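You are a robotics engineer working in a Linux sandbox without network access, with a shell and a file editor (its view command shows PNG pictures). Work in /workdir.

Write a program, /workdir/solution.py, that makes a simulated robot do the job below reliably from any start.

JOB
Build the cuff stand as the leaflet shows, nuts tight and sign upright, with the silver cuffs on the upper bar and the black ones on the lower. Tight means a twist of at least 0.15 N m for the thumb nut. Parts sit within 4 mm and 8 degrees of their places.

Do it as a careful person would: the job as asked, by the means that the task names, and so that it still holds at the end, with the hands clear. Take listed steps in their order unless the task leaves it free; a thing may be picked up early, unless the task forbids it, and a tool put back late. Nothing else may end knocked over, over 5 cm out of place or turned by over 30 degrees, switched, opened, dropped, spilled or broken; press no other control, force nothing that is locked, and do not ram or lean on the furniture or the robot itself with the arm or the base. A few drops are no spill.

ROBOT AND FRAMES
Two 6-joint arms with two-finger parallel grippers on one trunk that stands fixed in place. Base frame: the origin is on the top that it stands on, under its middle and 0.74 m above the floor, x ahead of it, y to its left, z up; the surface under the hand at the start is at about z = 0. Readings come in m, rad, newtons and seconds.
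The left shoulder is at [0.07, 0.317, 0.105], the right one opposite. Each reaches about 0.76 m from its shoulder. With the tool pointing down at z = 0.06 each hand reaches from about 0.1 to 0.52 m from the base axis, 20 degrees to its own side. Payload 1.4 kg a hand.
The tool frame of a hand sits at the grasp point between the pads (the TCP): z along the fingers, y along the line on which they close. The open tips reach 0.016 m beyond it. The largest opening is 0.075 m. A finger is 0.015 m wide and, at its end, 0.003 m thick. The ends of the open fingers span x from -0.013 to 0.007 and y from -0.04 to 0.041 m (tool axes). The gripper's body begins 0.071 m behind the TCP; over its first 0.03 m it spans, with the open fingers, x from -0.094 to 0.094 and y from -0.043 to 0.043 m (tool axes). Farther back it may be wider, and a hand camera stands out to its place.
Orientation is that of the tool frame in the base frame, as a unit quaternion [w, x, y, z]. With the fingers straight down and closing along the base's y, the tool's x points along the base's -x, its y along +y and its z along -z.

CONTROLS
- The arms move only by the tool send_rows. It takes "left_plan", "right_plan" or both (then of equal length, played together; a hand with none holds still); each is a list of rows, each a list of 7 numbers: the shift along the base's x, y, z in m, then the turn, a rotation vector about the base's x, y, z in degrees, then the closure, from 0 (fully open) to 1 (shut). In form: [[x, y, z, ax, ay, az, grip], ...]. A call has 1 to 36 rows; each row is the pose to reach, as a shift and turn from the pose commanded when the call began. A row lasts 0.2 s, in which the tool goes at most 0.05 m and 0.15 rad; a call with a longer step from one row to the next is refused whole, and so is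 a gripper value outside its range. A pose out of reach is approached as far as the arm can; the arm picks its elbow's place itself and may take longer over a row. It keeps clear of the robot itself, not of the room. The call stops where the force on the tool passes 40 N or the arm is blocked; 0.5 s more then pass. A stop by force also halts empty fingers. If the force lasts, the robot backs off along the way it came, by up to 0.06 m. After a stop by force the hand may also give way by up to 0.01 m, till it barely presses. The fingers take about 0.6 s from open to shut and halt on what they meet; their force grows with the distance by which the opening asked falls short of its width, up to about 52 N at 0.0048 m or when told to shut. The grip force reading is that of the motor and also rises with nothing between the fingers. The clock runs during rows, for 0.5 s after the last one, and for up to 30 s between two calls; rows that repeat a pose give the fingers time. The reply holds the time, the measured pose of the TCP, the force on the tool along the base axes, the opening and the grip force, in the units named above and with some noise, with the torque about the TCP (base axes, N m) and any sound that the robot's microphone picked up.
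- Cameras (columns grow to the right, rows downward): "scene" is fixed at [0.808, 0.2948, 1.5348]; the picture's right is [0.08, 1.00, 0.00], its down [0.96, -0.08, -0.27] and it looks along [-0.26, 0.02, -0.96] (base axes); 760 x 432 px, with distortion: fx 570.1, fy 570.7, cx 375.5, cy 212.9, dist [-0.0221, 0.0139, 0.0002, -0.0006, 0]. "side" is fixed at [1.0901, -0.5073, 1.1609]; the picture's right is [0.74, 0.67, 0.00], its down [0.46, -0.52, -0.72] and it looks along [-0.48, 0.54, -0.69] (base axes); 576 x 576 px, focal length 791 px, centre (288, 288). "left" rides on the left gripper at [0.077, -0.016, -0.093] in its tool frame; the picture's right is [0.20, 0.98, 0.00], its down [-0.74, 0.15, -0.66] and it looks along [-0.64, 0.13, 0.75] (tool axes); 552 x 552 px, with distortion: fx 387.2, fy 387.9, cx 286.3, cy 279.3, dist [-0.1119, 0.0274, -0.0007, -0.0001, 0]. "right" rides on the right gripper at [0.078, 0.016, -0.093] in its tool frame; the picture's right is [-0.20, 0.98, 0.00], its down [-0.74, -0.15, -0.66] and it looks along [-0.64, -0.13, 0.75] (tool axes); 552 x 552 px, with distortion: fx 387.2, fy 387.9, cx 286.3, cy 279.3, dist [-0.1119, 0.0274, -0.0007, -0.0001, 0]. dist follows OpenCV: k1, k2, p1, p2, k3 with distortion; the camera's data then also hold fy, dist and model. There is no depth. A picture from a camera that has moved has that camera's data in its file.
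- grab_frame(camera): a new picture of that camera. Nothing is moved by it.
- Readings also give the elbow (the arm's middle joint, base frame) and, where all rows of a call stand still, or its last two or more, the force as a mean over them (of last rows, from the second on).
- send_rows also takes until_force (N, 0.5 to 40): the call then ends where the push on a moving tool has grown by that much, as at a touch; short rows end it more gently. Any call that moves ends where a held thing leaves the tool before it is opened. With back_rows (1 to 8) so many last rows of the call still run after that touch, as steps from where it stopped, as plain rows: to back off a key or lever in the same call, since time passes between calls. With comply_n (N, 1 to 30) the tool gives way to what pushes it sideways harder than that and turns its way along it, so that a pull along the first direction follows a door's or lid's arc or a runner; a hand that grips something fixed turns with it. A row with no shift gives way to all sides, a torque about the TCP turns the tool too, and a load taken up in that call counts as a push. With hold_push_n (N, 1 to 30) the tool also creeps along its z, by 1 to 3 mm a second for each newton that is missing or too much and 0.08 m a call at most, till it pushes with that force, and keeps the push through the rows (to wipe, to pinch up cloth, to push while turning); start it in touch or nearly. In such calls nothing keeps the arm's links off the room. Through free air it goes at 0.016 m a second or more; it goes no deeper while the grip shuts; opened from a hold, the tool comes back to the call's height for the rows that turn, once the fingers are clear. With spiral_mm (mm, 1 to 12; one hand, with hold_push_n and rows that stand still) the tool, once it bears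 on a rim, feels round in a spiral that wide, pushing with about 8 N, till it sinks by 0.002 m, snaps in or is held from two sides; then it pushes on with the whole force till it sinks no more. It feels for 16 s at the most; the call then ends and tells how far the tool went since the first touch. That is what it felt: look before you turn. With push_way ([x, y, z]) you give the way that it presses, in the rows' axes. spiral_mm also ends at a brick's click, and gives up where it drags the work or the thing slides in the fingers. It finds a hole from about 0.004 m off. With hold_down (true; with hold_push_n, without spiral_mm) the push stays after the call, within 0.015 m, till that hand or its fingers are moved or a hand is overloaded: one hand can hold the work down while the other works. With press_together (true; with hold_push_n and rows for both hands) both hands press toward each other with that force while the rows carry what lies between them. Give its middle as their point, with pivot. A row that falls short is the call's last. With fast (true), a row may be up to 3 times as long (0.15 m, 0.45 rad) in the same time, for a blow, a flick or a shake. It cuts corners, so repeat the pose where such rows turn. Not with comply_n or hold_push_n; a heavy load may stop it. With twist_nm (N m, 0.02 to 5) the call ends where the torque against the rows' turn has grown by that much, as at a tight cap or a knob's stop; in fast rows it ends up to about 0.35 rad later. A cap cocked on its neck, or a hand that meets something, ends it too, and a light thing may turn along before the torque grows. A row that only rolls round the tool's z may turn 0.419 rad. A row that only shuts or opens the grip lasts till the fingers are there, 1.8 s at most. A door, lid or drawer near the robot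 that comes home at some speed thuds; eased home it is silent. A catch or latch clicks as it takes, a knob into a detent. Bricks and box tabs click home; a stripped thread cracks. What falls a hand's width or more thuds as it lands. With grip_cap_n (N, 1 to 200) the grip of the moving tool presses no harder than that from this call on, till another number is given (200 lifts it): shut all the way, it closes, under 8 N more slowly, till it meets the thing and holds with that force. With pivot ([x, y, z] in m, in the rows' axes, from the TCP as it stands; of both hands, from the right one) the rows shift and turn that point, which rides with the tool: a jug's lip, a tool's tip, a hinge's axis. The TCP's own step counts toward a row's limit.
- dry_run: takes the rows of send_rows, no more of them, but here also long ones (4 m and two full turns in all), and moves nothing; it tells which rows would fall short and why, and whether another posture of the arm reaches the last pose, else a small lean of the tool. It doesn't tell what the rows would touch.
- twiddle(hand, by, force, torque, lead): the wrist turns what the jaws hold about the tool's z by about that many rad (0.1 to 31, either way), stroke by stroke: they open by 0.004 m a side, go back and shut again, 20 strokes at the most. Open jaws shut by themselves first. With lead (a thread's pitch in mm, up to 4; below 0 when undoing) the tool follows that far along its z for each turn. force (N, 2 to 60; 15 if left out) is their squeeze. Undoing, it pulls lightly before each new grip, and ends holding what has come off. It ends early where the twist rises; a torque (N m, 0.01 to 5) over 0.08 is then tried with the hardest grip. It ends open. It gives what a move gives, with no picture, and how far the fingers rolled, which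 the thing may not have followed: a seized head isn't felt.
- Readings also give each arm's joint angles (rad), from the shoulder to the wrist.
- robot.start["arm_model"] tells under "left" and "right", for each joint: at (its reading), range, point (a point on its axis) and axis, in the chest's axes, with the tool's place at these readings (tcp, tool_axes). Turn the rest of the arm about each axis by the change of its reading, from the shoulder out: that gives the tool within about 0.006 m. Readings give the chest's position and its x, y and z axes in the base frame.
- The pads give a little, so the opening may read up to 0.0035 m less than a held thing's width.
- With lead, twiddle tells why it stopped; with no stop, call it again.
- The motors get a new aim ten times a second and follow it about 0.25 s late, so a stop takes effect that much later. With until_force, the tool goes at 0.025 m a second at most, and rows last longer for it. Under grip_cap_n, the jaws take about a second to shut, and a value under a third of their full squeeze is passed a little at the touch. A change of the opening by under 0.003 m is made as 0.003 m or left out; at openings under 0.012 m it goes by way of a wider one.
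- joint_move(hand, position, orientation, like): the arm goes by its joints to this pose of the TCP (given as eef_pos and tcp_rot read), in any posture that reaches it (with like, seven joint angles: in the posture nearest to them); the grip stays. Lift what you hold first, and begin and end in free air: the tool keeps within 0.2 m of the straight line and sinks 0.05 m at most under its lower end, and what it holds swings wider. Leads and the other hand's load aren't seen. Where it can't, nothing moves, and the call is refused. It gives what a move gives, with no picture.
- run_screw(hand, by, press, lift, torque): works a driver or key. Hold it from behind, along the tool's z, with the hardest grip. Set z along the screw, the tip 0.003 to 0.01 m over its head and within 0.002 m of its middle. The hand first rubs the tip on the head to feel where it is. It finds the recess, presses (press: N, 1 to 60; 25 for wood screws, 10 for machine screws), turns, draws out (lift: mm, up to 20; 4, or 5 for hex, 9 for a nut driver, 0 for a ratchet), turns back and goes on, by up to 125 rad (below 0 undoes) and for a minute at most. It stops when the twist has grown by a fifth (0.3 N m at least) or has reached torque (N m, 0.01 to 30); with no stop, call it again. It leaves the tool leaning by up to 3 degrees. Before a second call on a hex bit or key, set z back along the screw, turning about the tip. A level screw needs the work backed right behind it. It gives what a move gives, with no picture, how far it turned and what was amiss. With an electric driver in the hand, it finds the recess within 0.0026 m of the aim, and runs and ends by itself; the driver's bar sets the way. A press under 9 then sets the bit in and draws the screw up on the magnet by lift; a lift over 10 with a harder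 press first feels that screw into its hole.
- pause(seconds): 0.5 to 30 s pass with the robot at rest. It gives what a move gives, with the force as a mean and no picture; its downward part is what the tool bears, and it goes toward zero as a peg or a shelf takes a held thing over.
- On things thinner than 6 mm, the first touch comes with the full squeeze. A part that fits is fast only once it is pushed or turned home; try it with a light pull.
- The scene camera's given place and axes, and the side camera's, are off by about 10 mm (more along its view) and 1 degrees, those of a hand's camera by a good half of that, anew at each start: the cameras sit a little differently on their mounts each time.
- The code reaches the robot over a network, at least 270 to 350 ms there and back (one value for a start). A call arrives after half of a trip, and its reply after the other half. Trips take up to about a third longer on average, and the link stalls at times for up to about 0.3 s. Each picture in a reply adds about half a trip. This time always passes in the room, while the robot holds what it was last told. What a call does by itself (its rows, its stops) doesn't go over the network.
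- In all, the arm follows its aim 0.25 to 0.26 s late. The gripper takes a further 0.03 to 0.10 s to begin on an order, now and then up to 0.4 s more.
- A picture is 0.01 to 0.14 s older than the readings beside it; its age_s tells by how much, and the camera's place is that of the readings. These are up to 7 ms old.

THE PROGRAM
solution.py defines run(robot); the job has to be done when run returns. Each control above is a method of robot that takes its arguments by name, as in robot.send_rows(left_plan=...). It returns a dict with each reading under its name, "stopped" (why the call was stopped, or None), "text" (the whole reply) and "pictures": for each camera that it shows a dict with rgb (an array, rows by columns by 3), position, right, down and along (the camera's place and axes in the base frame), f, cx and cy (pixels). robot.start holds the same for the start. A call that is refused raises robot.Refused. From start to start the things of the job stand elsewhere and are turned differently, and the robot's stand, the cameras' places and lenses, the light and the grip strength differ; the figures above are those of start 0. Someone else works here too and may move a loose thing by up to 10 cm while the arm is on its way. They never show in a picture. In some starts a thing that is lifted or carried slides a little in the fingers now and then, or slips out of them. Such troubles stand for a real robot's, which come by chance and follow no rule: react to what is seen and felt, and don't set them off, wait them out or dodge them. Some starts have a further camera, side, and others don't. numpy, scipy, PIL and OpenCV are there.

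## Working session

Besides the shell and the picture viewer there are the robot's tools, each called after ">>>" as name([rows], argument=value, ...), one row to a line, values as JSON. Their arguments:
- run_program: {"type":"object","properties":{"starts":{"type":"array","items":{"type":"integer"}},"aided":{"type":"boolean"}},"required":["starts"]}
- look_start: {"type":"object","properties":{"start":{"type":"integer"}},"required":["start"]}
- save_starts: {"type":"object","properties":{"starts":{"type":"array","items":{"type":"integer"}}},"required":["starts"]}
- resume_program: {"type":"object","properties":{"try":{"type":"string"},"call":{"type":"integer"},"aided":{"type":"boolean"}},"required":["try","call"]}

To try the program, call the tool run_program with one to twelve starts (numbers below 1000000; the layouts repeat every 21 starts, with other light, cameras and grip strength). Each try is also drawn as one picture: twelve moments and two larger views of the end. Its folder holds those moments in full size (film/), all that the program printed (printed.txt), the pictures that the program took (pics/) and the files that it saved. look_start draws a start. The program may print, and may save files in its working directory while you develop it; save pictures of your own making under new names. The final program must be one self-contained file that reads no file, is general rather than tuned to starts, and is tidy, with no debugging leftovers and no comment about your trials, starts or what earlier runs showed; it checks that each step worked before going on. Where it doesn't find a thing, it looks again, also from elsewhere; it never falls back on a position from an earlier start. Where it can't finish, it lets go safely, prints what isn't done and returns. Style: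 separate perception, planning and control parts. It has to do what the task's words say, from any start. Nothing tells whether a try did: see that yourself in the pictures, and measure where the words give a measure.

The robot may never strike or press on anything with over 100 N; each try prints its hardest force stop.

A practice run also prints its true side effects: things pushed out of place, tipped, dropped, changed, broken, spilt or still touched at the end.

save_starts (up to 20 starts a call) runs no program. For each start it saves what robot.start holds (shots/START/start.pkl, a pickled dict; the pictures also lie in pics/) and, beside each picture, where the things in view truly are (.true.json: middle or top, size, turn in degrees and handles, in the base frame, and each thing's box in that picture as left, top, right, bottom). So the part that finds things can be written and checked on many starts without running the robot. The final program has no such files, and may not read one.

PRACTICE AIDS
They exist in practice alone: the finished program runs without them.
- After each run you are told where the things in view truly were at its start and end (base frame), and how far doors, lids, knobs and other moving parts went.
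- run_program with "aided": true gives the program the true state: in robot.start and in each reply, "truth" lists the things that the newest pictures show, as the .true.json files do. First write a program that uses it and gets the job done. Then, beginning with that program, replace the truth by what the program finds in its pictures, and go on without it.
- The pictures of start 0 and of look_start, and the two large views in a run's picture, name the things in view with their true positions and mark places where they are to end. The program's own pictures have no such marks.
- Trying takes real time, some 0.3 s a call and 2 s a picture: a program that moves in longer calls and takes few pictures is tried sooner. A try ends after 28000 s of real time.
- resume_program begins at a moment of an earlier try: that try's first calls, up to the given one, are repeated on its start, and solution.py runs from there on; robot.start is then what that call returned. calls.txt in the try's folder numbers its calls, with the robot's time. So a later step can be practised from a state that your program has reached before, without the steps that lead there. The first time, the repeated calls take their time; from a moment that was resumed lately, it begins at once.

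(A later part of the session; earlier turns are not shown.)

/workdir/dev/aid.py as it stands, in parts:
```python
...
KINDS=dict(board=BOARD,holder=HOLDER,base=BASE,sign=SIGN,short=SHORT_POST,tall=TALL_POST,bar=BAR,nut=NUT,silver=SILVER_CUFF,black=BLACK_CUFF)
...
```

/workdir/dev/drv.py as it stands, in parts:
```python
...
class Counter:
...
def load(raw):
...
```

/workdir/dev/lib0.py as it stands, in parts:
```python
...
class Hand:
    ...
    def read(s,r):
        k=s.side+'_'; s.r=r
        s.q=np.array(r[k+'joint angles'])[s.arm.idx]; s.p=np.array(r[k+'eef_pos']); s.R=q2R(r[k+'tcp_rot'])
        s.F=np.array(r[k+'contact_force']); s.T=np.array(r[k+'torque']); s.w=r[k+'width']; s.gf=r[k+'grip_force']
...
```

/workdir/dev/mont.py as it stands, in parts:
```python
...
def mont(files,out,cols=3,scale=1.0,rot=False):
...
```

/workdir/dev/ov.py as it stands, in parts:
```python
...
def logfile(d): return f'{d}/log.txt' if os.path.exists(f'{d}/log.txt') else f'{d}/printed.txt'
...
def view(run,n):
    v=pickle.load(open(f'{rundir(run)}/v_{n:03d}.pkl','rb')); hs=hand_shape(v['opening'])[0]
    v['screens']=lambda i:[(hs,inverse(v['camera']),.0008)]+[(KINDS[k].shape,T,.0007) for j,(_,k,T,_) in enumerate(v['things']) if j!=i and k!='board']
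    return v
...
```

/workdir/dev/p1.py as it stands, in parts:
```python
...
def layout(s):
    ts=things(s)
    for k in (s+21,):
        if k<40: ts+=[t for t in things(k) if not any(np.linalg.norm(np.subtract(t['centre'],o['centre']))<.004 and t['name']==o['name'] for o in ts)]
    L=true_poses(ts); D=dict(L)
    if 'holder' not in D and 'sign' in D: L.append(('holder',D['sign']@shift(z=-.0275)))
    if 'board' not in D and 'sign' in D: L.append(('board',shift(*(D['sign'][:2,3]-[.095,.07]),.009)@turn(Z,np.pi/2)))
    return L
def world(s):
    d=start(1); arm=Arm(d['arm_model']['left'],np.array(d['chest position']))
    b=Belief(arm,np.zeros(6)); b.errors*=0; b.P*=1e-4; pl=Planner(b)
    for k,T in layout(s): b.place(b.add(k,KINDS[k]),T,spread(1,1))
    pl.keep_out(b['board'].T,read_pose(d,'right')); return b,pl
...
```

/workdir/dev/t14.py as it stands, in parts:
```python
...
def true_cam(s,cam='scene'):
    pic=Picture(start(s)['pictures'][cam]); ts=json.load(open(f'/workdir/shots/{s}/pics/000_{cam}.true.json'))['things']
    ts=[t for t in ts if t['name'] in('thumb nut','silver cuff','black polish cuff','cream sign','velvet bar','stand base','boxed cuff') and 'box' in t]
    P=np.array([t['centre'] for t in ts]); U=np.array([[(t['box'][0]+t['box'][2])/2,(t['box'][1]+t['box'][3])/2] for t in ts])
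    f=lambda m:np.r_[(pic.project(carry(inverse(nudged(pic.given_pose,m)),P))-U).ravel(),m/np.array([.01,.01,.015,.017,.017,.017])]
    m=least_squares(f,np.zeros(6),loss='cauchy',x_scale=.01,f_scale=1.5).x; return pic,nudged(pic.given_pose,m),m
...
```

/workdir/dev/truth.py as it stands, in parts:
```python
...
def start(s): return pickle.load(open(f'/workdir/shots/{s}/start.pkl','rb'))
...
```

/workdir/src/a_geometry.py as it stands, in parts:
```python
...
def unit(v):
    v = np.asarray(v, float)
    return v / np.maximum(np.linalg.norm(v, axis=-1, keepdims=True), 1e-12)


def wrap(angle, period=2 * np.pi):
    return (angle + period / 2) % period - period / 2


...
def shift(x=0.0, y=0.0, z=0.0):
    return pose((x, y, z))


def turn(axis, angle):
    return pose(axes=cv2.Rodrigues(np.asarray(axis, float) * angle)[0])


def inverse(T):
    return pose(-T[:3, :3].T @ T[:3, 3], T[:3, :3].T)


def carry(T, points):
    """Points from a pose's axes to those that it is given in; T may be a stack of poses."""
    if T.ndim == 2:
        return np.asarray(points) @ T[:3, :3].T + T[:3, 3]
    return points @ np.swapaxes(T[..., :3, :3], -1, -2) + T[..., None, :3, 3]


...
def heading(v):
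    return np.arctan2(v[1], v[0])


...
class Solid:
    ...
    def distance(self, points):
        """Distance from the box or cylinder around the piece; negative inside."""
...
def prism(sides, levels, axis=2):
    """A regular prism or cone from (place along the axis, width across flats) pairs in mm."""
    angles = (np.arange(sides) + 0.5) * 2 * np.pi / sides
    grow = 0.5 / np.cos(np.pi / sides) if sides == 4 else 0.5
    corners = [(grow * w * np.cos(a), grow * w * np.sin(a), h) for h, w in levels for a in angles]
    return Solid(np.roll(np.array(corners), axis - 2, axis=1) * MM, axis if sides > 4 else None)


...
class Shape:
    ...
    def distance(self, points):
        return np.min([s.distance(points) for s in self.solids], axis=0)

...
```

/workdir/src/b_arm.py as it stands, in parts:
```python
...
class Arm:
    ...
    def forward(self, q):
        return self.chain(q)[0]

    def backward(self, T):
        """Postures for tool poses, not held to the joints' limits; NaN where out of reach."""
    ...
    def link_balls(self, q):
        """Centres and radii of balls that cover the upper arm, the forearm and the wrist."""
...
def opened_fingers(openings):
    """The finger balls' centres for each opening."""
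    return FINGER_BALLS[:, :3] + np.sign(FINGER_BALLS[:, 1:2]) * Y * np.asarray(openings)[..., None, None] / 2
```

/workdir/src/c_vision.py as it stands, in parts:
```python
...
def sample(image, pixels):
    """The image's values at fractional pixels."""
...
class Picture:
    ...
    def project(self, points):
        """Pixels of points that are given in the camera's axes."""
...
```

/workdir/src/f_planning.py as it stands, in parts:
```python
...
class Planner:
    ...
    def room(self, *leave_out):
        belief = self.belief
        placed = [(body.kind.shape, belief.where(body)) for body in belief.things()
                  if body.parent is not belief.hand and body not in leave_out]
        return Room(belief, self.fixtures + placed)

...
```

```bash
cd /workdir && cat dev/aid.py dev/truth.py dev/t14.py dev/t13.py dev/mont.py dev/simall.sh; ls shots/3/ shots/3/pics; cat shots/3/pics/*scene.json | head -c 900
```

```text
"""dev only: truth adapter and recorder"""
import sys,pickle,time,json,os; sys.path[:0]=['/workdir/src','/workdir/dev']
from g_control import *
np.set_printoptions(precision=2,suppress=True,linewidth=200)
K=np.repeat([1000,57.3],3)
def draw(pic,items,sc=1):
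    im=cv2.resize(pic.rgb[:,:,::-1].astype(np.uint8),None,fx=sc,fy=sc,interpolation=cv2.INTER_CUBIC)
    for sh,T,scr,col in items:
        for u in Sight(pic,sh,T,scr).pixels: cv2.circle(im,np.int32(((u+.5)*sc-.5)*16),10,col,-1,cv2.LINE_AA,4)
    return im
KINDS=dict(board=BOARD,holder=HOLDER,base=BASE,sign=SIGN,short=SHORT_POST,tall=TALL_POST,bar=BAR,nut=NUT,silver=SILVER_CUFF,black=BLACK_CUFF)
def true_poses(things):
    """list of (key, pose) from a truth list; tilts are guessed from the nearest board edge"""
    out=[]; B=[t for t in things if t['name']=='green work board']
    for t in things:
        c=np.array(t['centre']); Rz=turn(Z,t['yaw']*DEG); n=t['name']; T=pose(c)@Rz
        if n=='green work board': out.append(('board',pose([*c[:2],.009])@Rz))
        elif n=='stand base': out.append(('base',T@shift(z=.013)))
        elif n=='sign holder': out.append(('holder',T@shift(z=-.007)))
        elif n=='cream sign': out.append(('sign',T@shift(z=-.0005)))
        elif n.endswith('post'):
            L=t['size'][2]; R=turn(X,-np.pi/2) if t['tilt']>45 else pose()
            out.append((n.split()[0],pose(c)@R@shift(z=.02-L/2)))
        elif n in('velvet bar','thumb nut','silver cuff','black polish cuff'):
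            key={'velvet bar':'bar','thumb nut':'nut','silver cuff':'silver','black polish cuff':'black'}[n]
            if 3<t['tilt']<60 and B:
                off=c[:2]-B[0]['centre'][:2]; out_dir=np.sign(off[0])*X if .17-abs(off[0])<.42-abs(off[1]) else np.sign(off[1])*Y
                T=pose(c)@turn(np.cross(Z,out_dir),t['tilt']*DEG)@Rz
            if key in('silver','black'): T=T@shift(z=-.0015)
            out.append((key,T))
    return out
import json,glob,pickle,sys
import numpy as np
def things(s):
    out=[]
    for f in sorted(glob.glob(f'/workdir/shots/{s}/pics/*.true.json')):
        for t in json.load(open(f))['things']:
            if not any(o['name']==t['name'] and o['centre']==t['centre'] for o in out): out.append(t)
    return out
def start(s): return pickle.load(open(f'/workdir/shots/{s}/start.pkl','rb'))
if __name__=='__main__':
    for s in map(int,sys.argv[1:]):
        d=start(s)
        print('==',s,d['left_eef_pos'],d['right_eef_pos'],list(d['pictures']), d['pictures']['scene']['position'])
        for t in sorted(things(s),key=lambda t:t['name']):
            print('  ',t['name'],{k:v for k,v in t.items() if k not in('name','box')})
from p1 import *
from scipy.optimize import least_squares
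def true_cam(s,cam='scene'):
    pic=Picture(start(s)['pictures'][cam]); ts=json.load(open(f'/workdir/shots/{s}/pics/000_{cam}.true.json'))['things']
    ts=[t for t in ts if t['name'] in('thumb nut','silver cuff','black polish cuff','cream sign','velvet bar','stand base','boxed cuff') and 'box' in t]
    P=np.array([t['centre'] for t in ts]); U=np.array([[(t['box'][0]+t['box'][2])/2,(t['box'][1]+t['box'][3])/2] for t in ts])
    f=lambda m:np.r_[(pic.project(carry(inverse(nudged(pic.given_pose,m)),P))-U).ravel(),m/np.array([.01,.01,.015,.017,.017,.017])]
    m=least_squares(f,np.zeros(6),loss='cauchy',x_scale=.01,f_scale=1.5).x; return pic,nudged(pic.given_pose,m),m
def grid(xs,ys,zs): return np.array(list(itertools.product(xs,ys,zs)))*MM
if __name__=='__main__':
  R={}; M=[]
  for s in range(40):
    pic,C,m=true_cam(s); M.append(m*K); L=layout(s%21); D=dict(L)
    F=np.log(cv2.GaussianBlur(pic.rgb,(0,0),1.)+8); F=np.dstack([F.mean(2),F[...,0]-F[...,1],F[...,1]-F[...,2]])
    g=np.log(pic.rgb.mean(2)+8); tex=np.sqrt(cv2.GaussianBlur((g-cv2.GaussianBlur(g,(0,0),1.3))**2,(0,0),2)); F=np.dstack([F,tex])
    at=lambda T,p:sample(F,pic.project(carry(inverse(C)@T,p)))
    ref=np.median(at(D['board'],grid(range(-400,400,20),range(-150,150,20),[0])),0); R.setdefault('REF',[]).append(ref.copy()); ref[3]=0
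    def add(n,T,p): R.setdefault(n,[]).append(np.median(at(T,p),0)-ref)
    add('table',D['board'],grid([-450,450],range(-150,150,20),[-9]))
    for k,T in L:
        if k=='base': add('base',T,grid(range(-80,81,20),range(-50,70,20),[0]))
        if k=='bar': add('velvet',T,grid([-90,-70,-50,-30,30,50,70,90],[-10,0,10],[15])); add('block',T,grid([-10,10],[-14,14],[23]))
        if k in('short','tall'):
            b=KINDS[k].body; add('post',T,grid([0],[-6],range(10,b-5,8))); add('spigot',T,grid([0],[0],range(b+8,b+38,5))); add('tenon',T,grid([0],[0],[-12,-8]))
        if k=='nut': add('nut',T,grid([-5,5],[-5,5],[6]))
        if k in('silver','black'): add(k,T,grid([-12,-6,0,6,12],[-16,-8,0,8,16],[15]))
        if k=='holder': add(k,T,grid([-20,0,20],[-14,14],[14]))
  print('cam err sd',np.std(M,0),np.abs(M).max(0))
  for n,v in R.items(): print('%-7s'%n,*['%s'%np.percentile(v,p,axis=0) for p in(5,25,50,75,95)])
from p1 import *
from mont import mont
def rect(pic,T,z,res=.002):
    xs=np.arange(0.06,.70,res); ys=np.arange(-.16,.94,res); g=np.stack(np.broadcast_arrays(xs[:,None],ys[None],z),-1)
    return sample(pic.rgb,pic.project(carry(inverse(T),g)))
ims=[]
for s in map(int,sys.argv[2:]):
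    d=start(s)
    if sys.argv[1] not in d['pictures']: continue
    pic=Picture(d['pictures'][sys.argv[1]]); im=np.uint8(rect(pic,pic.given_pose,.02))[:,:,::-1].copy(); cv2.putText(im,str(s),(4,14),0,.5,(0,255,255),1); ims.append(im)
mont(ims,'dev/m.png',3)
import cv2,sys,glob,numpy as np,os
def mont(files,out,cols=3,scale=1.0,rot=False):
    ims=[]
    for f in files:
        im=cv2.imread(f) if isinstance(f,str) else f
        if rot: im=im[::-1,::-1].copy()
        im=cv2.resize(im,None,fx=scale,fy=scale,interpolation=cv2.INTER_CUBIC if scale>1 else cv2.INTER_AREA)
        if isinstance(f,str): cv2.putText(im,os.path.basename(f)[:-4],(4,14),0,0.5,(0,255,255),1)
        ims.append(im)
    H=max(i.shape[0] for i in ims);W=max(i.shape[1] for i in ims)
    rows=(len(ims)+cols-1)//cols
    M=np.zeros((rows*H,cols*W,3),np.uint8)
    for k,im in enumerate(ims): M[k//cols*H:k//cols*H+im.shape[0],k%cols*W:k%cols*W+im.shape[1]]=im
    cv2.imwrite(out,M)
if __name__=='__main__':
    cols=int(sys.argv[1]);sc=float(sys.argv[2]);mont(sys.argv[3:],'/workdir/dev/m.png',abs(cols),sc,cols<0)
#!/bin/bash
cd /workdir; printf '%s\n' "$@" | xargs -P2 -n3 python3 dev/sim.py 2>&1 | sort -n | sed -e 's/sunk 0.0 //; s/@first_/@1/g; s/@second_/@2/g; s/_cuff//g; s/_post//g; s/lower_/l/g; s/upper_/u/g; s/inf \//\//g'
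shots/3/:
pics
start.pkl

shots/3/pics:
000_left.json
000_left.png
000_left.true.json
000_right.json
000_right.png
000_right.true.json
000_scene.json
000_scene.png
000_scene.true.json
000_side.json
000_side.png
000_side.true.json
{"position": [0.3114, 0.4387, 1.2519], "right": [-0.3544, -0.9351, 0.0], "down": [-0.9269, 0.3513, -0.1322], "along": [0.1237, -0.0469, -0.9912], "f": 385.4, "cx": 375.5, "cy": 212.9, "fy": 385.8, "dist": [-0.0221, 0.0139, 0.0002, -0.0006, 0], "model": "radial", "age_s": 0.09}
```

View /workdir/shots/3/pics/000_scene.png

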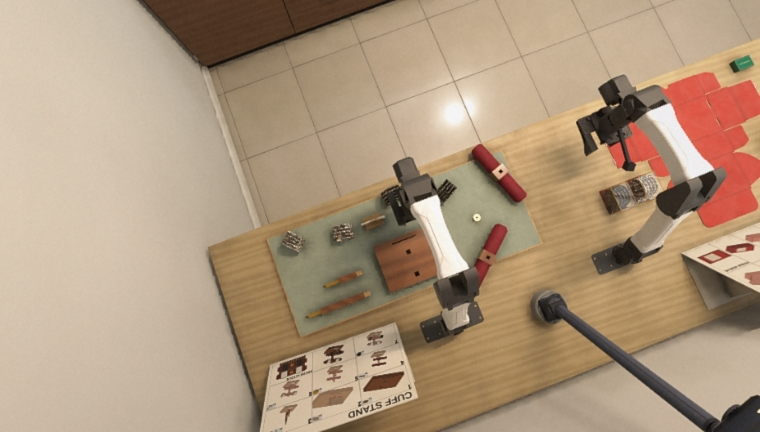

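```bash
cd /workdir && cat > dev/t16.py <<'E'
from t14 import *
from mont import mont
ims=[]
for s in range(40):
    pic,C,m=true_cam(s); D=dict(layout(s%21)); c=D['holder'][:2,3]
    xs=c[0]+np.arange(-.09,.09,.001); ys=c[1]+np.arange(-.09,.09,.001); g=np.stack(np.broadcast_arrays(xs[:,None],ys[None],.025),-1)
    im=np.uint8(sample(pic.rgb,pic.project(carry(inverse(C),g))))[:,:,::-1].copy(); cv2.putText(im,str(s),(4,14),0,.5,(0,255,255),1); ims.append(im)
mont(ims,'dev/m.png',8)
for s in range(21):
    D=dict(layout(s)); print(s,np.round((inverse(D['board'])@D['holder'])[:2,3]*1000),round(heading(D['holder'][:3,0])/DEG),end='; ')
E
python3 dev/t16.py
```

```text
0 [ 69. -95.] 91; 1 [ 70. -95.] 90; 2 [ 70. -95.] 90; 3 [ 70. -95.] 90; 4 [ 71. -95.] 90; 5 [ 70. -95.] 90; 6 [ 70. -95.] 90; 7 [ 70. -95.] 90; 8 [ 70. -95.] 90; 9 [ 71. -95.] 90; 10 [ 70. -96.] 90; 11 [ 70. -95.] 90; 12 [ 70. -95.] 90; 13 [ 69. -95.] 91; 14 [ 71. -95.] 90; 15 [ 71. -95.] 90; 16 [ 69. -95.] 90; 17 [ 70. -95.] 92; 18 [ 70. -95.] 90; 19 [ 70. -95.] 90; 20 [ 70. -95.] 90; 
```

View /workdir/dev/m.png

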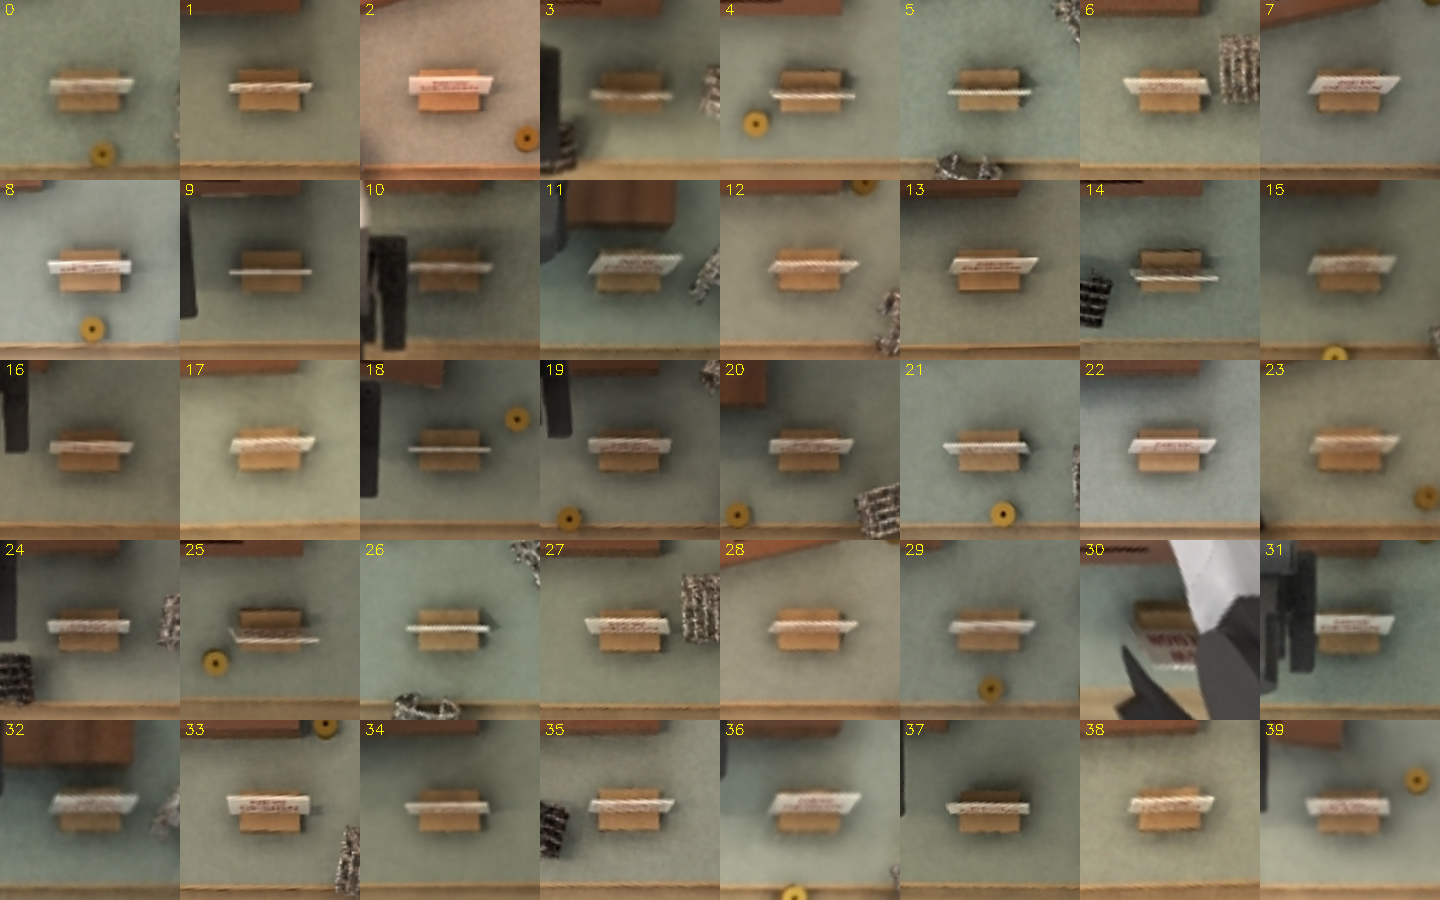

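```bash
cd /workdir && python3 - <<'E'
import sys; sys.path[:0]=['dev','src']
from truth import start
import numpy as np
for s in range(40):
    p=start(s)['pictures']; c=p['scene']; d=p.get('side')
    print(s,np.round(c['position'],2),round(np.degrees(np.arccos(-c['along'][2]))),round(c['f']),'|',np.round(d['position'],1),round(np.degrees(np.arccos(-d['along'][2]))),round(d['f']),end='\n')
E
python3 dev/mont.py 2 0.9 shots/30/pics/000_scene.png shots/25/pics/000_scene.png shots/31/pics/000_scene.png shots/11/pics/000_scene.png
```

```text
0 [0.81 0.29 1.53] 15 570 | [ 1.1 -0.5  1.2] 46 791
1 [0.65 0.42 1.25] 13 495 | [ 0.9 -0.5  1.3] 42 791
2 [0.81 0.35 1.2 ] 19 570 | [ 1.  -0.4  1.3] 39 791
3 [0.31 0.44 1.25] 8 385 | [ 0.9 -0.4  1.3] 37 791
4 [0.25 0.44 1.26] 4 489 | [ 0.7 -0.7  0.6] 69 791
5 [0.37 0.38 1.25] 7 453 | [ 0.9 -0.3  1. ] 42 734
6 [0.77 0.53 1.21] 21 570 | [ 0.9 -0.1  1.1] 38 724
7 [0.76 0.19 1.18] 25 570 | [0.9 0.9 0.8] 46 518
8 [0.71 0.44 1.23] 14 545 | [ 1.1 -0.6  1.2] 49 791
9 [0.44 0.46 1.28] 1 525 | [ 1.2 -0.5  1.1] 50 791
10 [0.54 0.34 1.26] 7 461 | [ 1.4 -0.7  1.3] 53 791
11 [0.96 0.01 1.52] 27 570 | [ 1.7 -0.7  1.1] 61 791
12 [0.65 0.15 1.24] 15 452 | [ 0.9 -0.4  0.9] 46 788
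13 [0.82 0.28 1.2 ] 19 570 | [ 1.1 -0.6  1.1] 49 791
14 [0.29 0.28 1.23] 8 495 | [ 0.9 -0.5  0.7] 59 770
15 [0.89 0.23 1.57] 19 570 | [ 0.6 -0.6  0.8] 58 791
16 [0.68 0.35 1.25] 11 477 | [ 0.9 -0.6  0.7] 56 631
17 [0.81 0.21 1.56] 17 570 | [ 0.9 -0.2  1. ] 40 726
18 [0.46 0.41 1.25] 5 542 | [ 1.  -0.3  1.4] 37 791
19 [0.75 0.39 1.22] 16 539 | [ 0.8 -0.3  1. ] 39 701
20 [0.73 0.39 1.21] 15 531 | [ 1.  -0.4  1.3] 40 791
21 [0.63 0.55 1.17] 15 510 | [ 0.7 -0.3  1. ] 38 656
22 [0.78 0.28 1.22] 17 570 | [1.1 0.9 1.3] 34 691
23 [0.76 0.19 1.22] 17 441 | [ 1.1 -0.4  1.3] 42 791
24 [0.69 0.44 1.22] 14 528 | [ 0.8 -0.5  0.8] 51 742
25 [0.09 0.29 1.25] 15 529 | [ 0.6 -0.4  1. ] 47 791
26 [0.51 0.46 1.23] 8 452 | [ 0.8 -0.3  1. ] 40 680
27 [0.77 0.49 1.23] 19 570 | [ 0.8 -0.5  0.9] 47 740
28 [0.6  0.25 1.23] 15 515 | [ 0.9 -0.5  0.7] 60 791
29 [0.66 0.27 1.26] 10 470 | [ 0.8 -0.5  0.9] 48 791
30 [-0.09  0.04  0.62] 34 339 | [ 0.2 -0.6  0.8] 46 642
31 [0.79 0.28 1.19] 22 570 | [-0.1 -0.6  0.8] 53 566
32 [0.91 0.19 1.56] 22 570 | [ 0.9 -0.2  1.1] 38 742
33 [0.83 0.46 1.17] 21 570 | [ 0.8 -0.6  0.8] 56 791
34 [0.68 0.58 1.2 ] 12 570 | [ 0.7 -0.8  1. ] 54 791
35 [0.74 0.35 1.2 ] 15 520 | [ 1.  -0.8  1. ] 52 791
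36 [0.88 0.18 1.2 ] 26 500 | [0.6 0.9 1.1] 27 513
37 [0.66 0.49 1.23] 13 570 | [ 1.1 -0.6  1.2] 46 791
38 [0.85 0.22 1.55] 18 570 | [ 1.2 -0.9  1.4] 50 791
39 [0.85 0.52 1.52] 18 570 | [ 1.  -0.5  1.3] 42 791
```

View /workdir/dev/m.png

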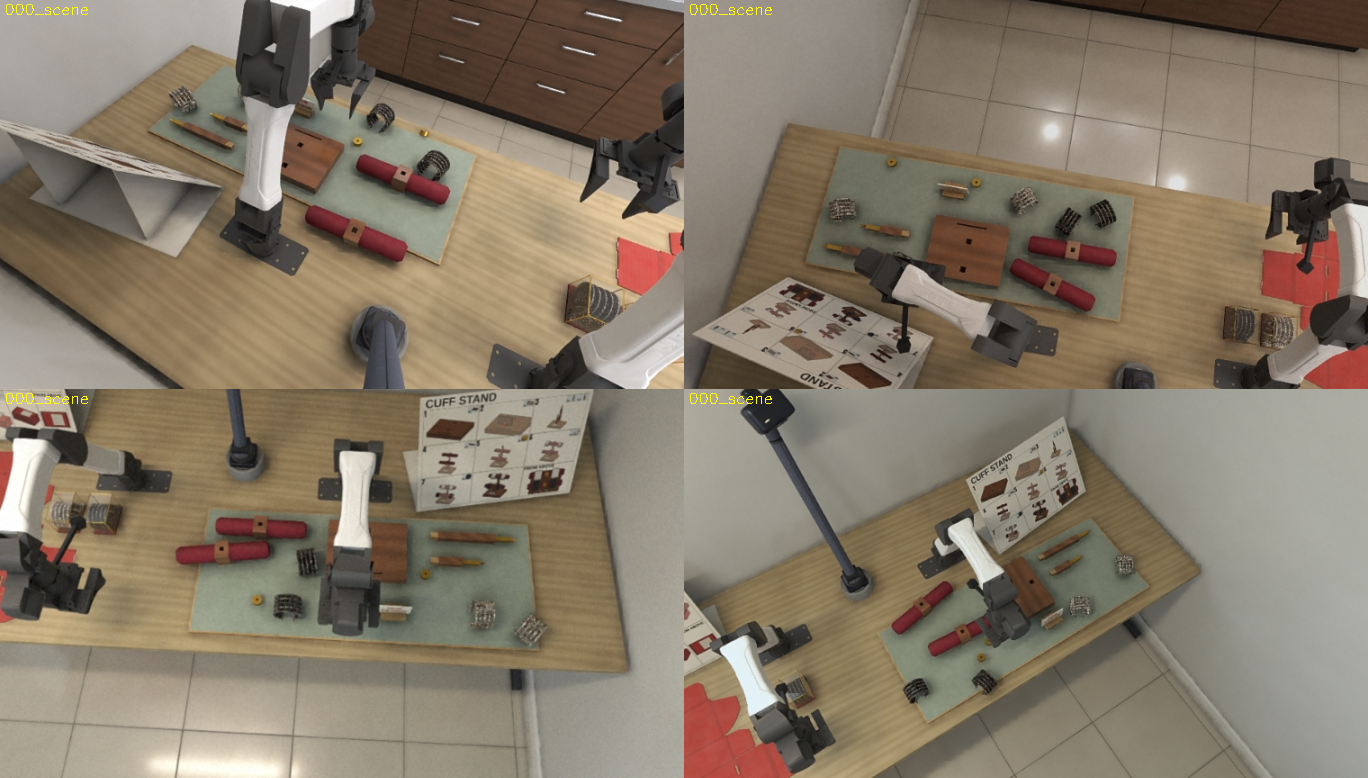

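```bash
cd /workdir && ls runs/032_start4 | grep -v -e '^v_' -e '^ck_' | head -20; ls runs/032_start4/film | head -30; ls runs/032_start4/pics | wc -l; tail -3 runs/032_start4/calls.txt | cut -c1-300; cat dev/x4.py
```

```text
calls.txt
film
film.png
pics
printed.txt
solution.py
00_0s.png
01_43s.png
02_79s.png
03_130s.png
04_187s.png
05_271s.png
06_351s.png
07_487s.png
08_677s.png
09_883s.png
10_985s.png
11_1128s.png
244
495 1125.2 s send_rows
496 1125.6 s grab_frame
497 1127.5 s send_rows
from aid import *
def run(robot):
    arm=Arm(robot.start['arm_model']['left'],np.array(robot.start['chest position'])); rnd=np.random.default_rng(0)
    A=read_pose(robot.start); out=[]
    while len(out)<700:
        q=rnd.uniform([-1.0,-.85,.42,-1.5,.25,-3],[1.2,1.5,2.75,1.75,2.89,3]); T=arm.forward(q)
        if arm.room(q)<.02 or not .02<T[2,3]<.3 or T[2,2]>.2: continue
        c=carry(T,PALM_BALLS[:,:3]); f=carry(T,opened_fingers(.07)); P=np.vstack([c,f]); r=np.r_[PALM_BALLS[:,3],FINGER_BALLS[:,3]]
        if (P[:,2]-r).min()<.012: continue
        L,t=arm.link_balls(q); g=min((np.linalg.norm(P[:,None]-L[None,:7],axis=2)-r[:,None]-t[:7]).min(),(np.linalg.norm(P[:,:2]-arm.foot[:2],axis=1)-r-.05+np.maximum(P[:,2]-.1,0)).min())
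        if not -.01<g<.07 and rnd.random()>.02: continue
        row=[*(T[:3,3]-A[:3,3]),*rotation_vector(T[:3,:3]@A[:3,:3].T)/DEG,.07]
        try: txt=robot.dry_run(left_plan=[row])['text']
        except robot.Refused as e: txt='REFUSED %s'%e
        out.append((q,g,txt))
    pickle.dump(out,open('dry.pkl','wb'))
```

```bash
cd /workdir && cat > dev/t17.py <<'E'
from ov import *
from i_job import *
import re
for d in sorted(glob.glob('/workdir/runs/032_start*'),key=lambda d:int(d.split('start')[1])):
    s=d.split('start')[1]; txt=open(logfile(d)).read()
    for part in txt.split('==== STEP ')[1:]:
        name=part.split('\n')[0]; st=[x for x in LEAFLET if x.name==name]
        if not st or 'cuff' in name or '\nnear' not in part: continue
        st=st[0]; n=int(re.findall(r'PIC (\d+)',part.split('\nnear')[0])[-1]); v=view('32_'+s,n)
        th=v['things']; seat=[t for t in th if t[0]==st.seat][0][2]; home=seat@st.way[-1]
        held=min([t for t in th if KINDS[t[1]] is st.kind],key=lambda t:np.linalg.norm(t[2][:3,3]-home[:3,3]))[2]
        low=st.kind.shape.corners[:,2].min(); mate=carry(held,[0,0,low]); up=seat[:3,2]
        near=st.kind.shape.distance(inverse(held)[:3,3])
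        ent=[round(float(x.split()[-1]),1) for x in re.findall(r'entered \[([^\]]*)\]',part)]
        print(s,name,'| dist %.0f off-axis x %.0f y %.0f elev %.0f camgap %.0f'%(np.linalg.norm(mate)*1000,np.arctan2(mate[0],mate[2])/DEG,np.arctan2(mate[1],mate[2])/DEG,np.arcsin(-unit(mate)@up)/DEG,near*1000),'|',ent,'OK' if 'fitted' in part else 'FAIL')
E
python3 dev/t17.py | sort -k2,3 -s
```

```text
2 lower bar | dist 141 off-axis x 1 y -15 elev 32 camgap 31 | [-0.1] OK
3 lower bar | dist 151 off-axis x 1 y -14 elev 30 camgap 37 | [0.7] OK
4 lower bar | dist 158 off-axis x -2 y -3 elev 72 camgap 106 | [-0.2] OK
6 lower bar | dist 134 off-axis x 1 y -12 elev 28 camgap 21 | [0.1] OK
7 lower bar | dist 150 off-axis x 2 y -14 elev 36 camgap 45 | [-0.9] OK
10 lower bar | dist 148 off-axis x 1 y -17 elev 32 camgap 37 | [0.5] OK
11 lower bar | dist 137 off-axis x 4 y -15 elev 34 camgap 34 | [-0.1] OK
14 lower bar | dist 144 off-axis x 1 y -10 elev 33 camgap 34 | [1.5] OK
2 lower nut | dist 136 off-axis x -0 y -9 elev 24 camgap 121 | [0.6] OK
3 lower nut | dist 140 off-axis x 1 y -7 elev 28 camgap 124 | [0.9] OK
4 lower nut | dist 136 off-axis x -0 y -10 elev 18 camgap 122 | [4.4, 4.8, 4.1, 4.7, 0.6] OK
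10 lower nut | dist 130 off-axis x 0 y -7 elev 18 camgap 116 | [0.1] OK
2 short post | dist 142 off-axis x 5 y -32 elev 23 camgap 120 | [0.5] OK
3 short post | dist 135 off-axis x 7 y -33 elev 15 camgap 119 | [1.8] OK
4 short post | dist 143 off-axis x 4 y -30 elev 22 camgap 123 | [-0.5] OK
6 short post | dist 133 off-axis x 5 y -29 elev 21 camgap 113 | [5.7, 5.9, 0.7] OK
7 short post | dist 138 off-axis x 7 y -30 elev 15 camgap 122 | [0.7] OK
8 short post | dist 198 off-axis x -4 y 4 elev 75 camgap 74 | [3.0] OK
10 short post | dist 146 off-axis x 5 y -32 elev 28 camgap 119 | [-0.3] OK
11 short post | dist 141 off-axis x 8 y -31 elev 30 camgap 111 | [1.3] OK
14 short post | dist 140 off-axis x 5 y -29 elev 19 camgap 122 | [5.5, 0.7] OK
2 sign | dist 150 off-axis x 0 y -14 elev 44 camgap 91 | [-0.3] OK
3 sign | dist 154 off-axis x 1 y -13 elev 46 camgap 94 | [1.1] OK
4 sign | dist 152 off-axis x -0 y -14 elev 44 camgap 92 | [0.4] OK
6 sign | dist 143 off-axis x 1 y -9 elev 47 camgap 83 | [-0.3] OK
7 sign | dist 156 off-axis x 2 y -14 elev 44 camgap 96 | [0.3] OK
8 sign | dist 147 off-axis x 1 y -11 elev 44 camgap 87 | [0.5] OK
10 sign | dist 151 off-axis x 0 y -13 elev 48 camgap 91 | [-1.0] OK
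11 sign | dist 141 off-axis x 3 y -13 elev 41 camgap 82 | [4.8, 5.1, 4.0, 4.9, 0.6] OK
14 sign | dist 144 off-axis x 1 y -10 elev 27 camgap 91 | [4.9, 5.2, 2.9, 1.0] OK
2 tall post | dist 140 off-axis x 7 y -39 elev 23 camgap 118 | [1.1] OK
3 tall post | dist 212 off-axis x -3 y 4 elev 75 camgap 50 | [1.6] OK
4 tall post | dist 144 off-axis x 5 y -35 elev 23 camgap 122 | [1.3] OK
6 tall post | dist 131 off-axis x 9 y -37 elev 22 camgap 111 | [1.2] OK
7 tall post | dist 143 off-axis x 7 y -31 elev 21 camgap 122 | [-0.7] OK
8 tall post | dist 141 off-axis x 9 y -38 elev 25 camgap 117 | [4.0, 2.2, 4.3, 4.0, 4.2, 4.0, 4.2, 4.1, 4.3] FAIL
10 tall post | dist 125 off-axis x 9 y -40 elev 16 camgap 109 | [-0.7] OK
11 tall post | dist 160 off-axis x 13 y -47 elev 39 camgap 114 | [-0.1] OK
14 tall post | dist 139 off-axis x 7 y -33 elev 20 camgap 120 | [0.5] OK
2 upper bar | dist 171 off-axis x -4 y -8 elev 20 camgap 50 | [1.2] OK
3 upper bar | dist 170 off-axis x 1 y -7 elev 23 camgap 48 | [-0.7] OK
4 upper bar | dist 150 off-axis x 4 y -19 elev 79 camgap 101 | [-0.1] OK
7 upper bar | dist 144 off-axis x 2 y -12 elev 20 camgap 22 | [5.9, 6.0, 0.0] OK
10 upper bar | dist 136 off-axis x 1 y -10 elev 18 camgap 14 | [-0.5] OK
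11 upper bar | dist 134 off-axis x 4 y -16 elev 27 camgap 22 | [-0.2] FAIL
2 upper nut | dist 136 off-axis x -0 y -9 elev 26 camgap 120 | [4.4, 4.3, 3.8, 4.1, 4.1, 3.9, 3.5, 4.1, 3.9] FAIL
3 upper nut | dist 140 off-axis x 1 y -8 elev 16 camgap 125 | [0.1] OK
4 upper nut | dist 136 off-axis x -0 y -9 elev 17 camgap 122 | [3.2, 3.6, 3.4, -0.6] OK
10 upper nut | dist 131 off-axis x 0 y -7 elev 18 camgap 116 | [0.7] OK
```

```bash
cd /workdir && cat > dev/t18.py <<'E'
from p1 import *
import glob,collections
out=pickle.load(open(glob.glob('/workdir/runs/033*/dry.pkl')[0],'rb')); b,pl=world(0); arm=b.arm
print(collections.Counter(t.split('\n')[0][:150] for _,_,t in out).most_common(4))
rows=[]
for q,g,t in out:
    T=arm.forward(q); P=np.vstack([carry(T,PALM_BALLS[:,:3]),carry(T,opened_fingers(.07))]); r=np.r_[PALM_BALLS[:,3],FINGER_BALLS[:,3]]
    L,th=arm.link_balls(q); up=(np.linalg.norm(P[:,None]-L[None,:7],axis=2)-r[:,None]-th[:7]).min()
    cyl=(prism(12,[(0,149),(135,149)]).distance(P-arm.foot)-r).min()
    rows.append((cyl*1000,up*1000,'body' in t))
R=np.array(rows,float); print(prism(12,[(0,149),(135,149)]).half)
g=R[:,:2].min(1)
for lo in range(-30,40,5): m=(g>=lo)&(g<lo+5); print(lo,m.sum(),int(R[m,2].sum()),end=' | ')
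print()
for s in range(21):
    D=dict(layout(s)); W=D['base']; v=carry(W,[0,(SHORT_Y+TALL_Y)/2*MM,0])-arm.foot
    o=''
    for tilt,off in((38,1),(28,3),(18,4.5),(10,5.5),(3,6.5),(-5,6.5)):
      for side in(0,np.pi):
        G=shift(y=(SHORT_Y+TALL_Y)/2*MM)@turn(Z,side)@shift(x=-off*MM)@turn(Y,(180-tilt)*DEG)@shift(x=-.007,z=-.0155); T=W@G; q=arm.backward(T)
        if arm.room(q)<.03: o+='   -'; continue
        P=np.vstack([carry(T,PALM_BALLS[:,:3]),carry(T,opened_fingers(.07))]); L,th=arm.link_balls(q)
        o+='%4.0f'%(1000*min((prism(12,[(0,149),(135,149)]).distance(P-arm.foot)-r).min(),(np.linalg.norm(P[:,None]-L[None,:7],axis=2)-r[:,None]-th[:7]).min()))
      o+=' |'
    print('%2d r %.3f brg %3.0f rel %4.0f'%(s,np.linalg.norm(v[:2]),heading(v)/DEG,wrap(heading(W[:3,1])-heading(v))/DEG),o)
E
python3 dev/t18.py; grep -h -A3 'STEP sign' -A14 runs/032_start4/printed.txt | grep ' w ' | sed 's/.* w /w /' | cut -c1-60 | tr '\n' ';'
```

```text
[('every row is in reach', 523), ("left hand would fall short: row 1 (row 1: the arm would meet the robot's body; short by 0.017 m and 0.052 rad; no clear posture reaches the last pose ", 3), ("left hand would fall short: row 1 (row 1: the arm would meet the robot's body; short by 0.012 m and 0.07 rad; no clear posture reaches the last pose f", 2), ("left hand would fall short: row 1 (row 1: the arm would meet the robot's body; short by 0.011 m and 0.07 rad; no clear posture reaches the last pose f", 2)]
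[0.07 0.07 0.07]
-30 4 2 | -25 14 12 | -20 18 16 | -15 22 14 | -10 31 19 | -5 28 8 | 0 23 5 | 5 23 0 | 10 38 0 | 15 38 0 | 20 36 0 | 25 31 2 | 30 43 0 | 35 33 0 | 
 0 r 0.186 brg   3 rel   94    -   - | -25   - | -14   - |  -2   - |  13   - |  32   - |
 1 r 0.288 brg  20 rel  160  147   - | 150   - | 154 143 | 158 141 | 161 140 | 166 140 |
 2 r 0.244 brg  10 rel    8  111   - | 111 111 | 111 111 | 112 111 | 114 111 | 116 111 |
 3 r 0.226 brg  13 rel  167   90   - |  91  90 |  92  89 |  94  89 |  97  89 | 100  89 |
 4 r 0.243 brg  45 rel  135   93   - | 101   - | 106   - | 110   - | 116   - | 124   - |
 5 r 0.183 brg  -3 rel  -90    -   - |   - -32 |   - -20 |   -  -7 |   -   9 |   -  28 |
 6 r 0.227 brg  -0 rel -180   96  96 |  96  96 |  96  96 |  96  96 |  96  96 |  97  97 |
 7 r 0.230 brg  23 rel  -10    -  95 |  95  95 |  95  96 |  95  98 |  95 100 |  95 103 |
 8 r 0.213 brg  -6 rel  -82    -  -1 |   -   6 |   -  17 |   -  29 |   -  42 |   -  60 |
 9 r 0.229 brg  15 rel  165   91   - |  93   - |  95  90 |  98  90 | 100  90 | 104  90 |
10 r 0.178 brg  12 rel  168   43   - |  43   - |  45  43 |  46  43 |  49  43 |  52  43 |
11 r 0.288 brg  31 rel   58   84   - |  90   - |  98   - | 107   - | 116   - | 115   - |
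12 r 0.223 brg   9 rel  171   89   - |  89  89 |  90  89 |  91  89 |  93  89 |  95  89 |
13 r 0.295 brg  22 rel  159  154   - | 157   - | 161 150 | 165 147 | 169 146 | 173 145 |
14 r 0.291 brg  20 rel  160  151   - | 154   - | 157 147 | 161 145 | 164 144 | 168 143 |
15 r 0.244 brg  24 rel  156  102   - | 106   - | 110   - | 115  95 | 119  93 | 124  93 |
16 r 0.216 brg   8 rel   74   -6   - |   2   - |  13   - |  24   - |  38   - |  56   - |
17 r 0.233 brg   5 rel  177  102 102 | 102 102 | 102 102 | 102 102 | 102 102 | 103 102 |
18 r 0.224 brg   6 rel  167   87   - |  88  88 |  90  87 |  92  87 |  95  87 |  98  87 |
19 r 0.226 brg  13 rel  167   90   - |  91  90 |  92  89 |  94  89 |  97  89 | 100  89 |
20 r 0.248 brg   8 rel  -98    -  22 |   -  30 |   -  43 |   -  55 |   -  69 |   -  81 |
w 0.0224 0.1;w 0.0224 0.1;w 0.0224 0.0;w 0.0224 0.1;w 0.0224 0.0;w 0.0024 30.9;w 0.0024 31.2;
```

```bash
cd /workdir && cat > dev/t18.py <<'E'
from p1 import *
b,pl=world(0); arm=b.arm; print(np.degrees(arm.limits).T, arm.tool, arm.wrist, arm.upper, arm.fore, arm.shoulder)
for s in (0,5,16,11):
    W=dict(layout(s))['base']; print(s,W[:3,3],heading(W[:3,0])/DEG)
    for tilt,off in((38,1),(18,4.5),(3,6.5)):
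      print('  ',tilt,*[np.round(arm.backward(W@shift(y=(SHORT_Y+TALL_Y)/2*MM)@turn(Z,side)@shift(x=-off*MM)@turn(Y,(180-tilt)*DEG)@shift(x=-.007,z=-.0155))/DEG) for side in(0,np.pi)])
E
python3 dev/t18.py; python3 dev/t13.py scene 0 5 16 8 10 20
```

```text
[[-148.  -88.    2.  -88.    2. -118.]
 [ 173.  118.  175.   88.  178.  118.]] [0.04 0.   0.17] 0.07399002502281166 0.26405051619340725 [0.25 0.06] [0.02 0.1 ]
0 [0.25 0.3  0.03] 7.0
   38 [ -1. -51. 155.  38.  94.   5.] [  -4.   11.  115.   92.   88. -178.]
   18 [ -3. -26. 141.  47.  91.   4.] [  -4.   -9.  129.   78.   89. -177.]
   3 [ -4. -10. 130.  57.  90.   3.] [  -2.  -25.  141.   68.   90. -175.]
5 [0.24 0.3  0.03] 177.0
   38 [   3.   10.  116.   92.   90. -180.] [  3. -52. 156.  38.  90.   0.]
   18 [   3.  -10.  130.   78.   90. -180.] [  3. -27. 141.  48.  90.   0.]
   3 [   3.  -26.  141.   68.   90. -180.] [  3. -11. 131.  57.  90.   0.]
16 [0.27 0.32 0.03] -8.0
   38 [-16. -38. 152.  31.  75. -19.] [ -4.  17. 108.  93.  97. 170.]
   18 [ -9. -18. 136.  45.  85. -16.] [ -7.  -2. 123.  76.  95. 165.]
   3 [ -6.  -3. 124.  56.  89. -14.] [-11. -17. 136.  64.  91. 161.]
11 [0.31 0.43 0.03] -1.0
   38 [-41. -14. 138.  26.  66. -35.] [-25.  30.  89.  97. 106. 159.]
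   18 [-33.  -0. 121.  44.  80. -32.] [-30.  12. 107.  76.  99. 150.]
   3 [-28.  12. 108.  57.  89. -29.] [-35.   0. 121.  61.  92. 144.]
```

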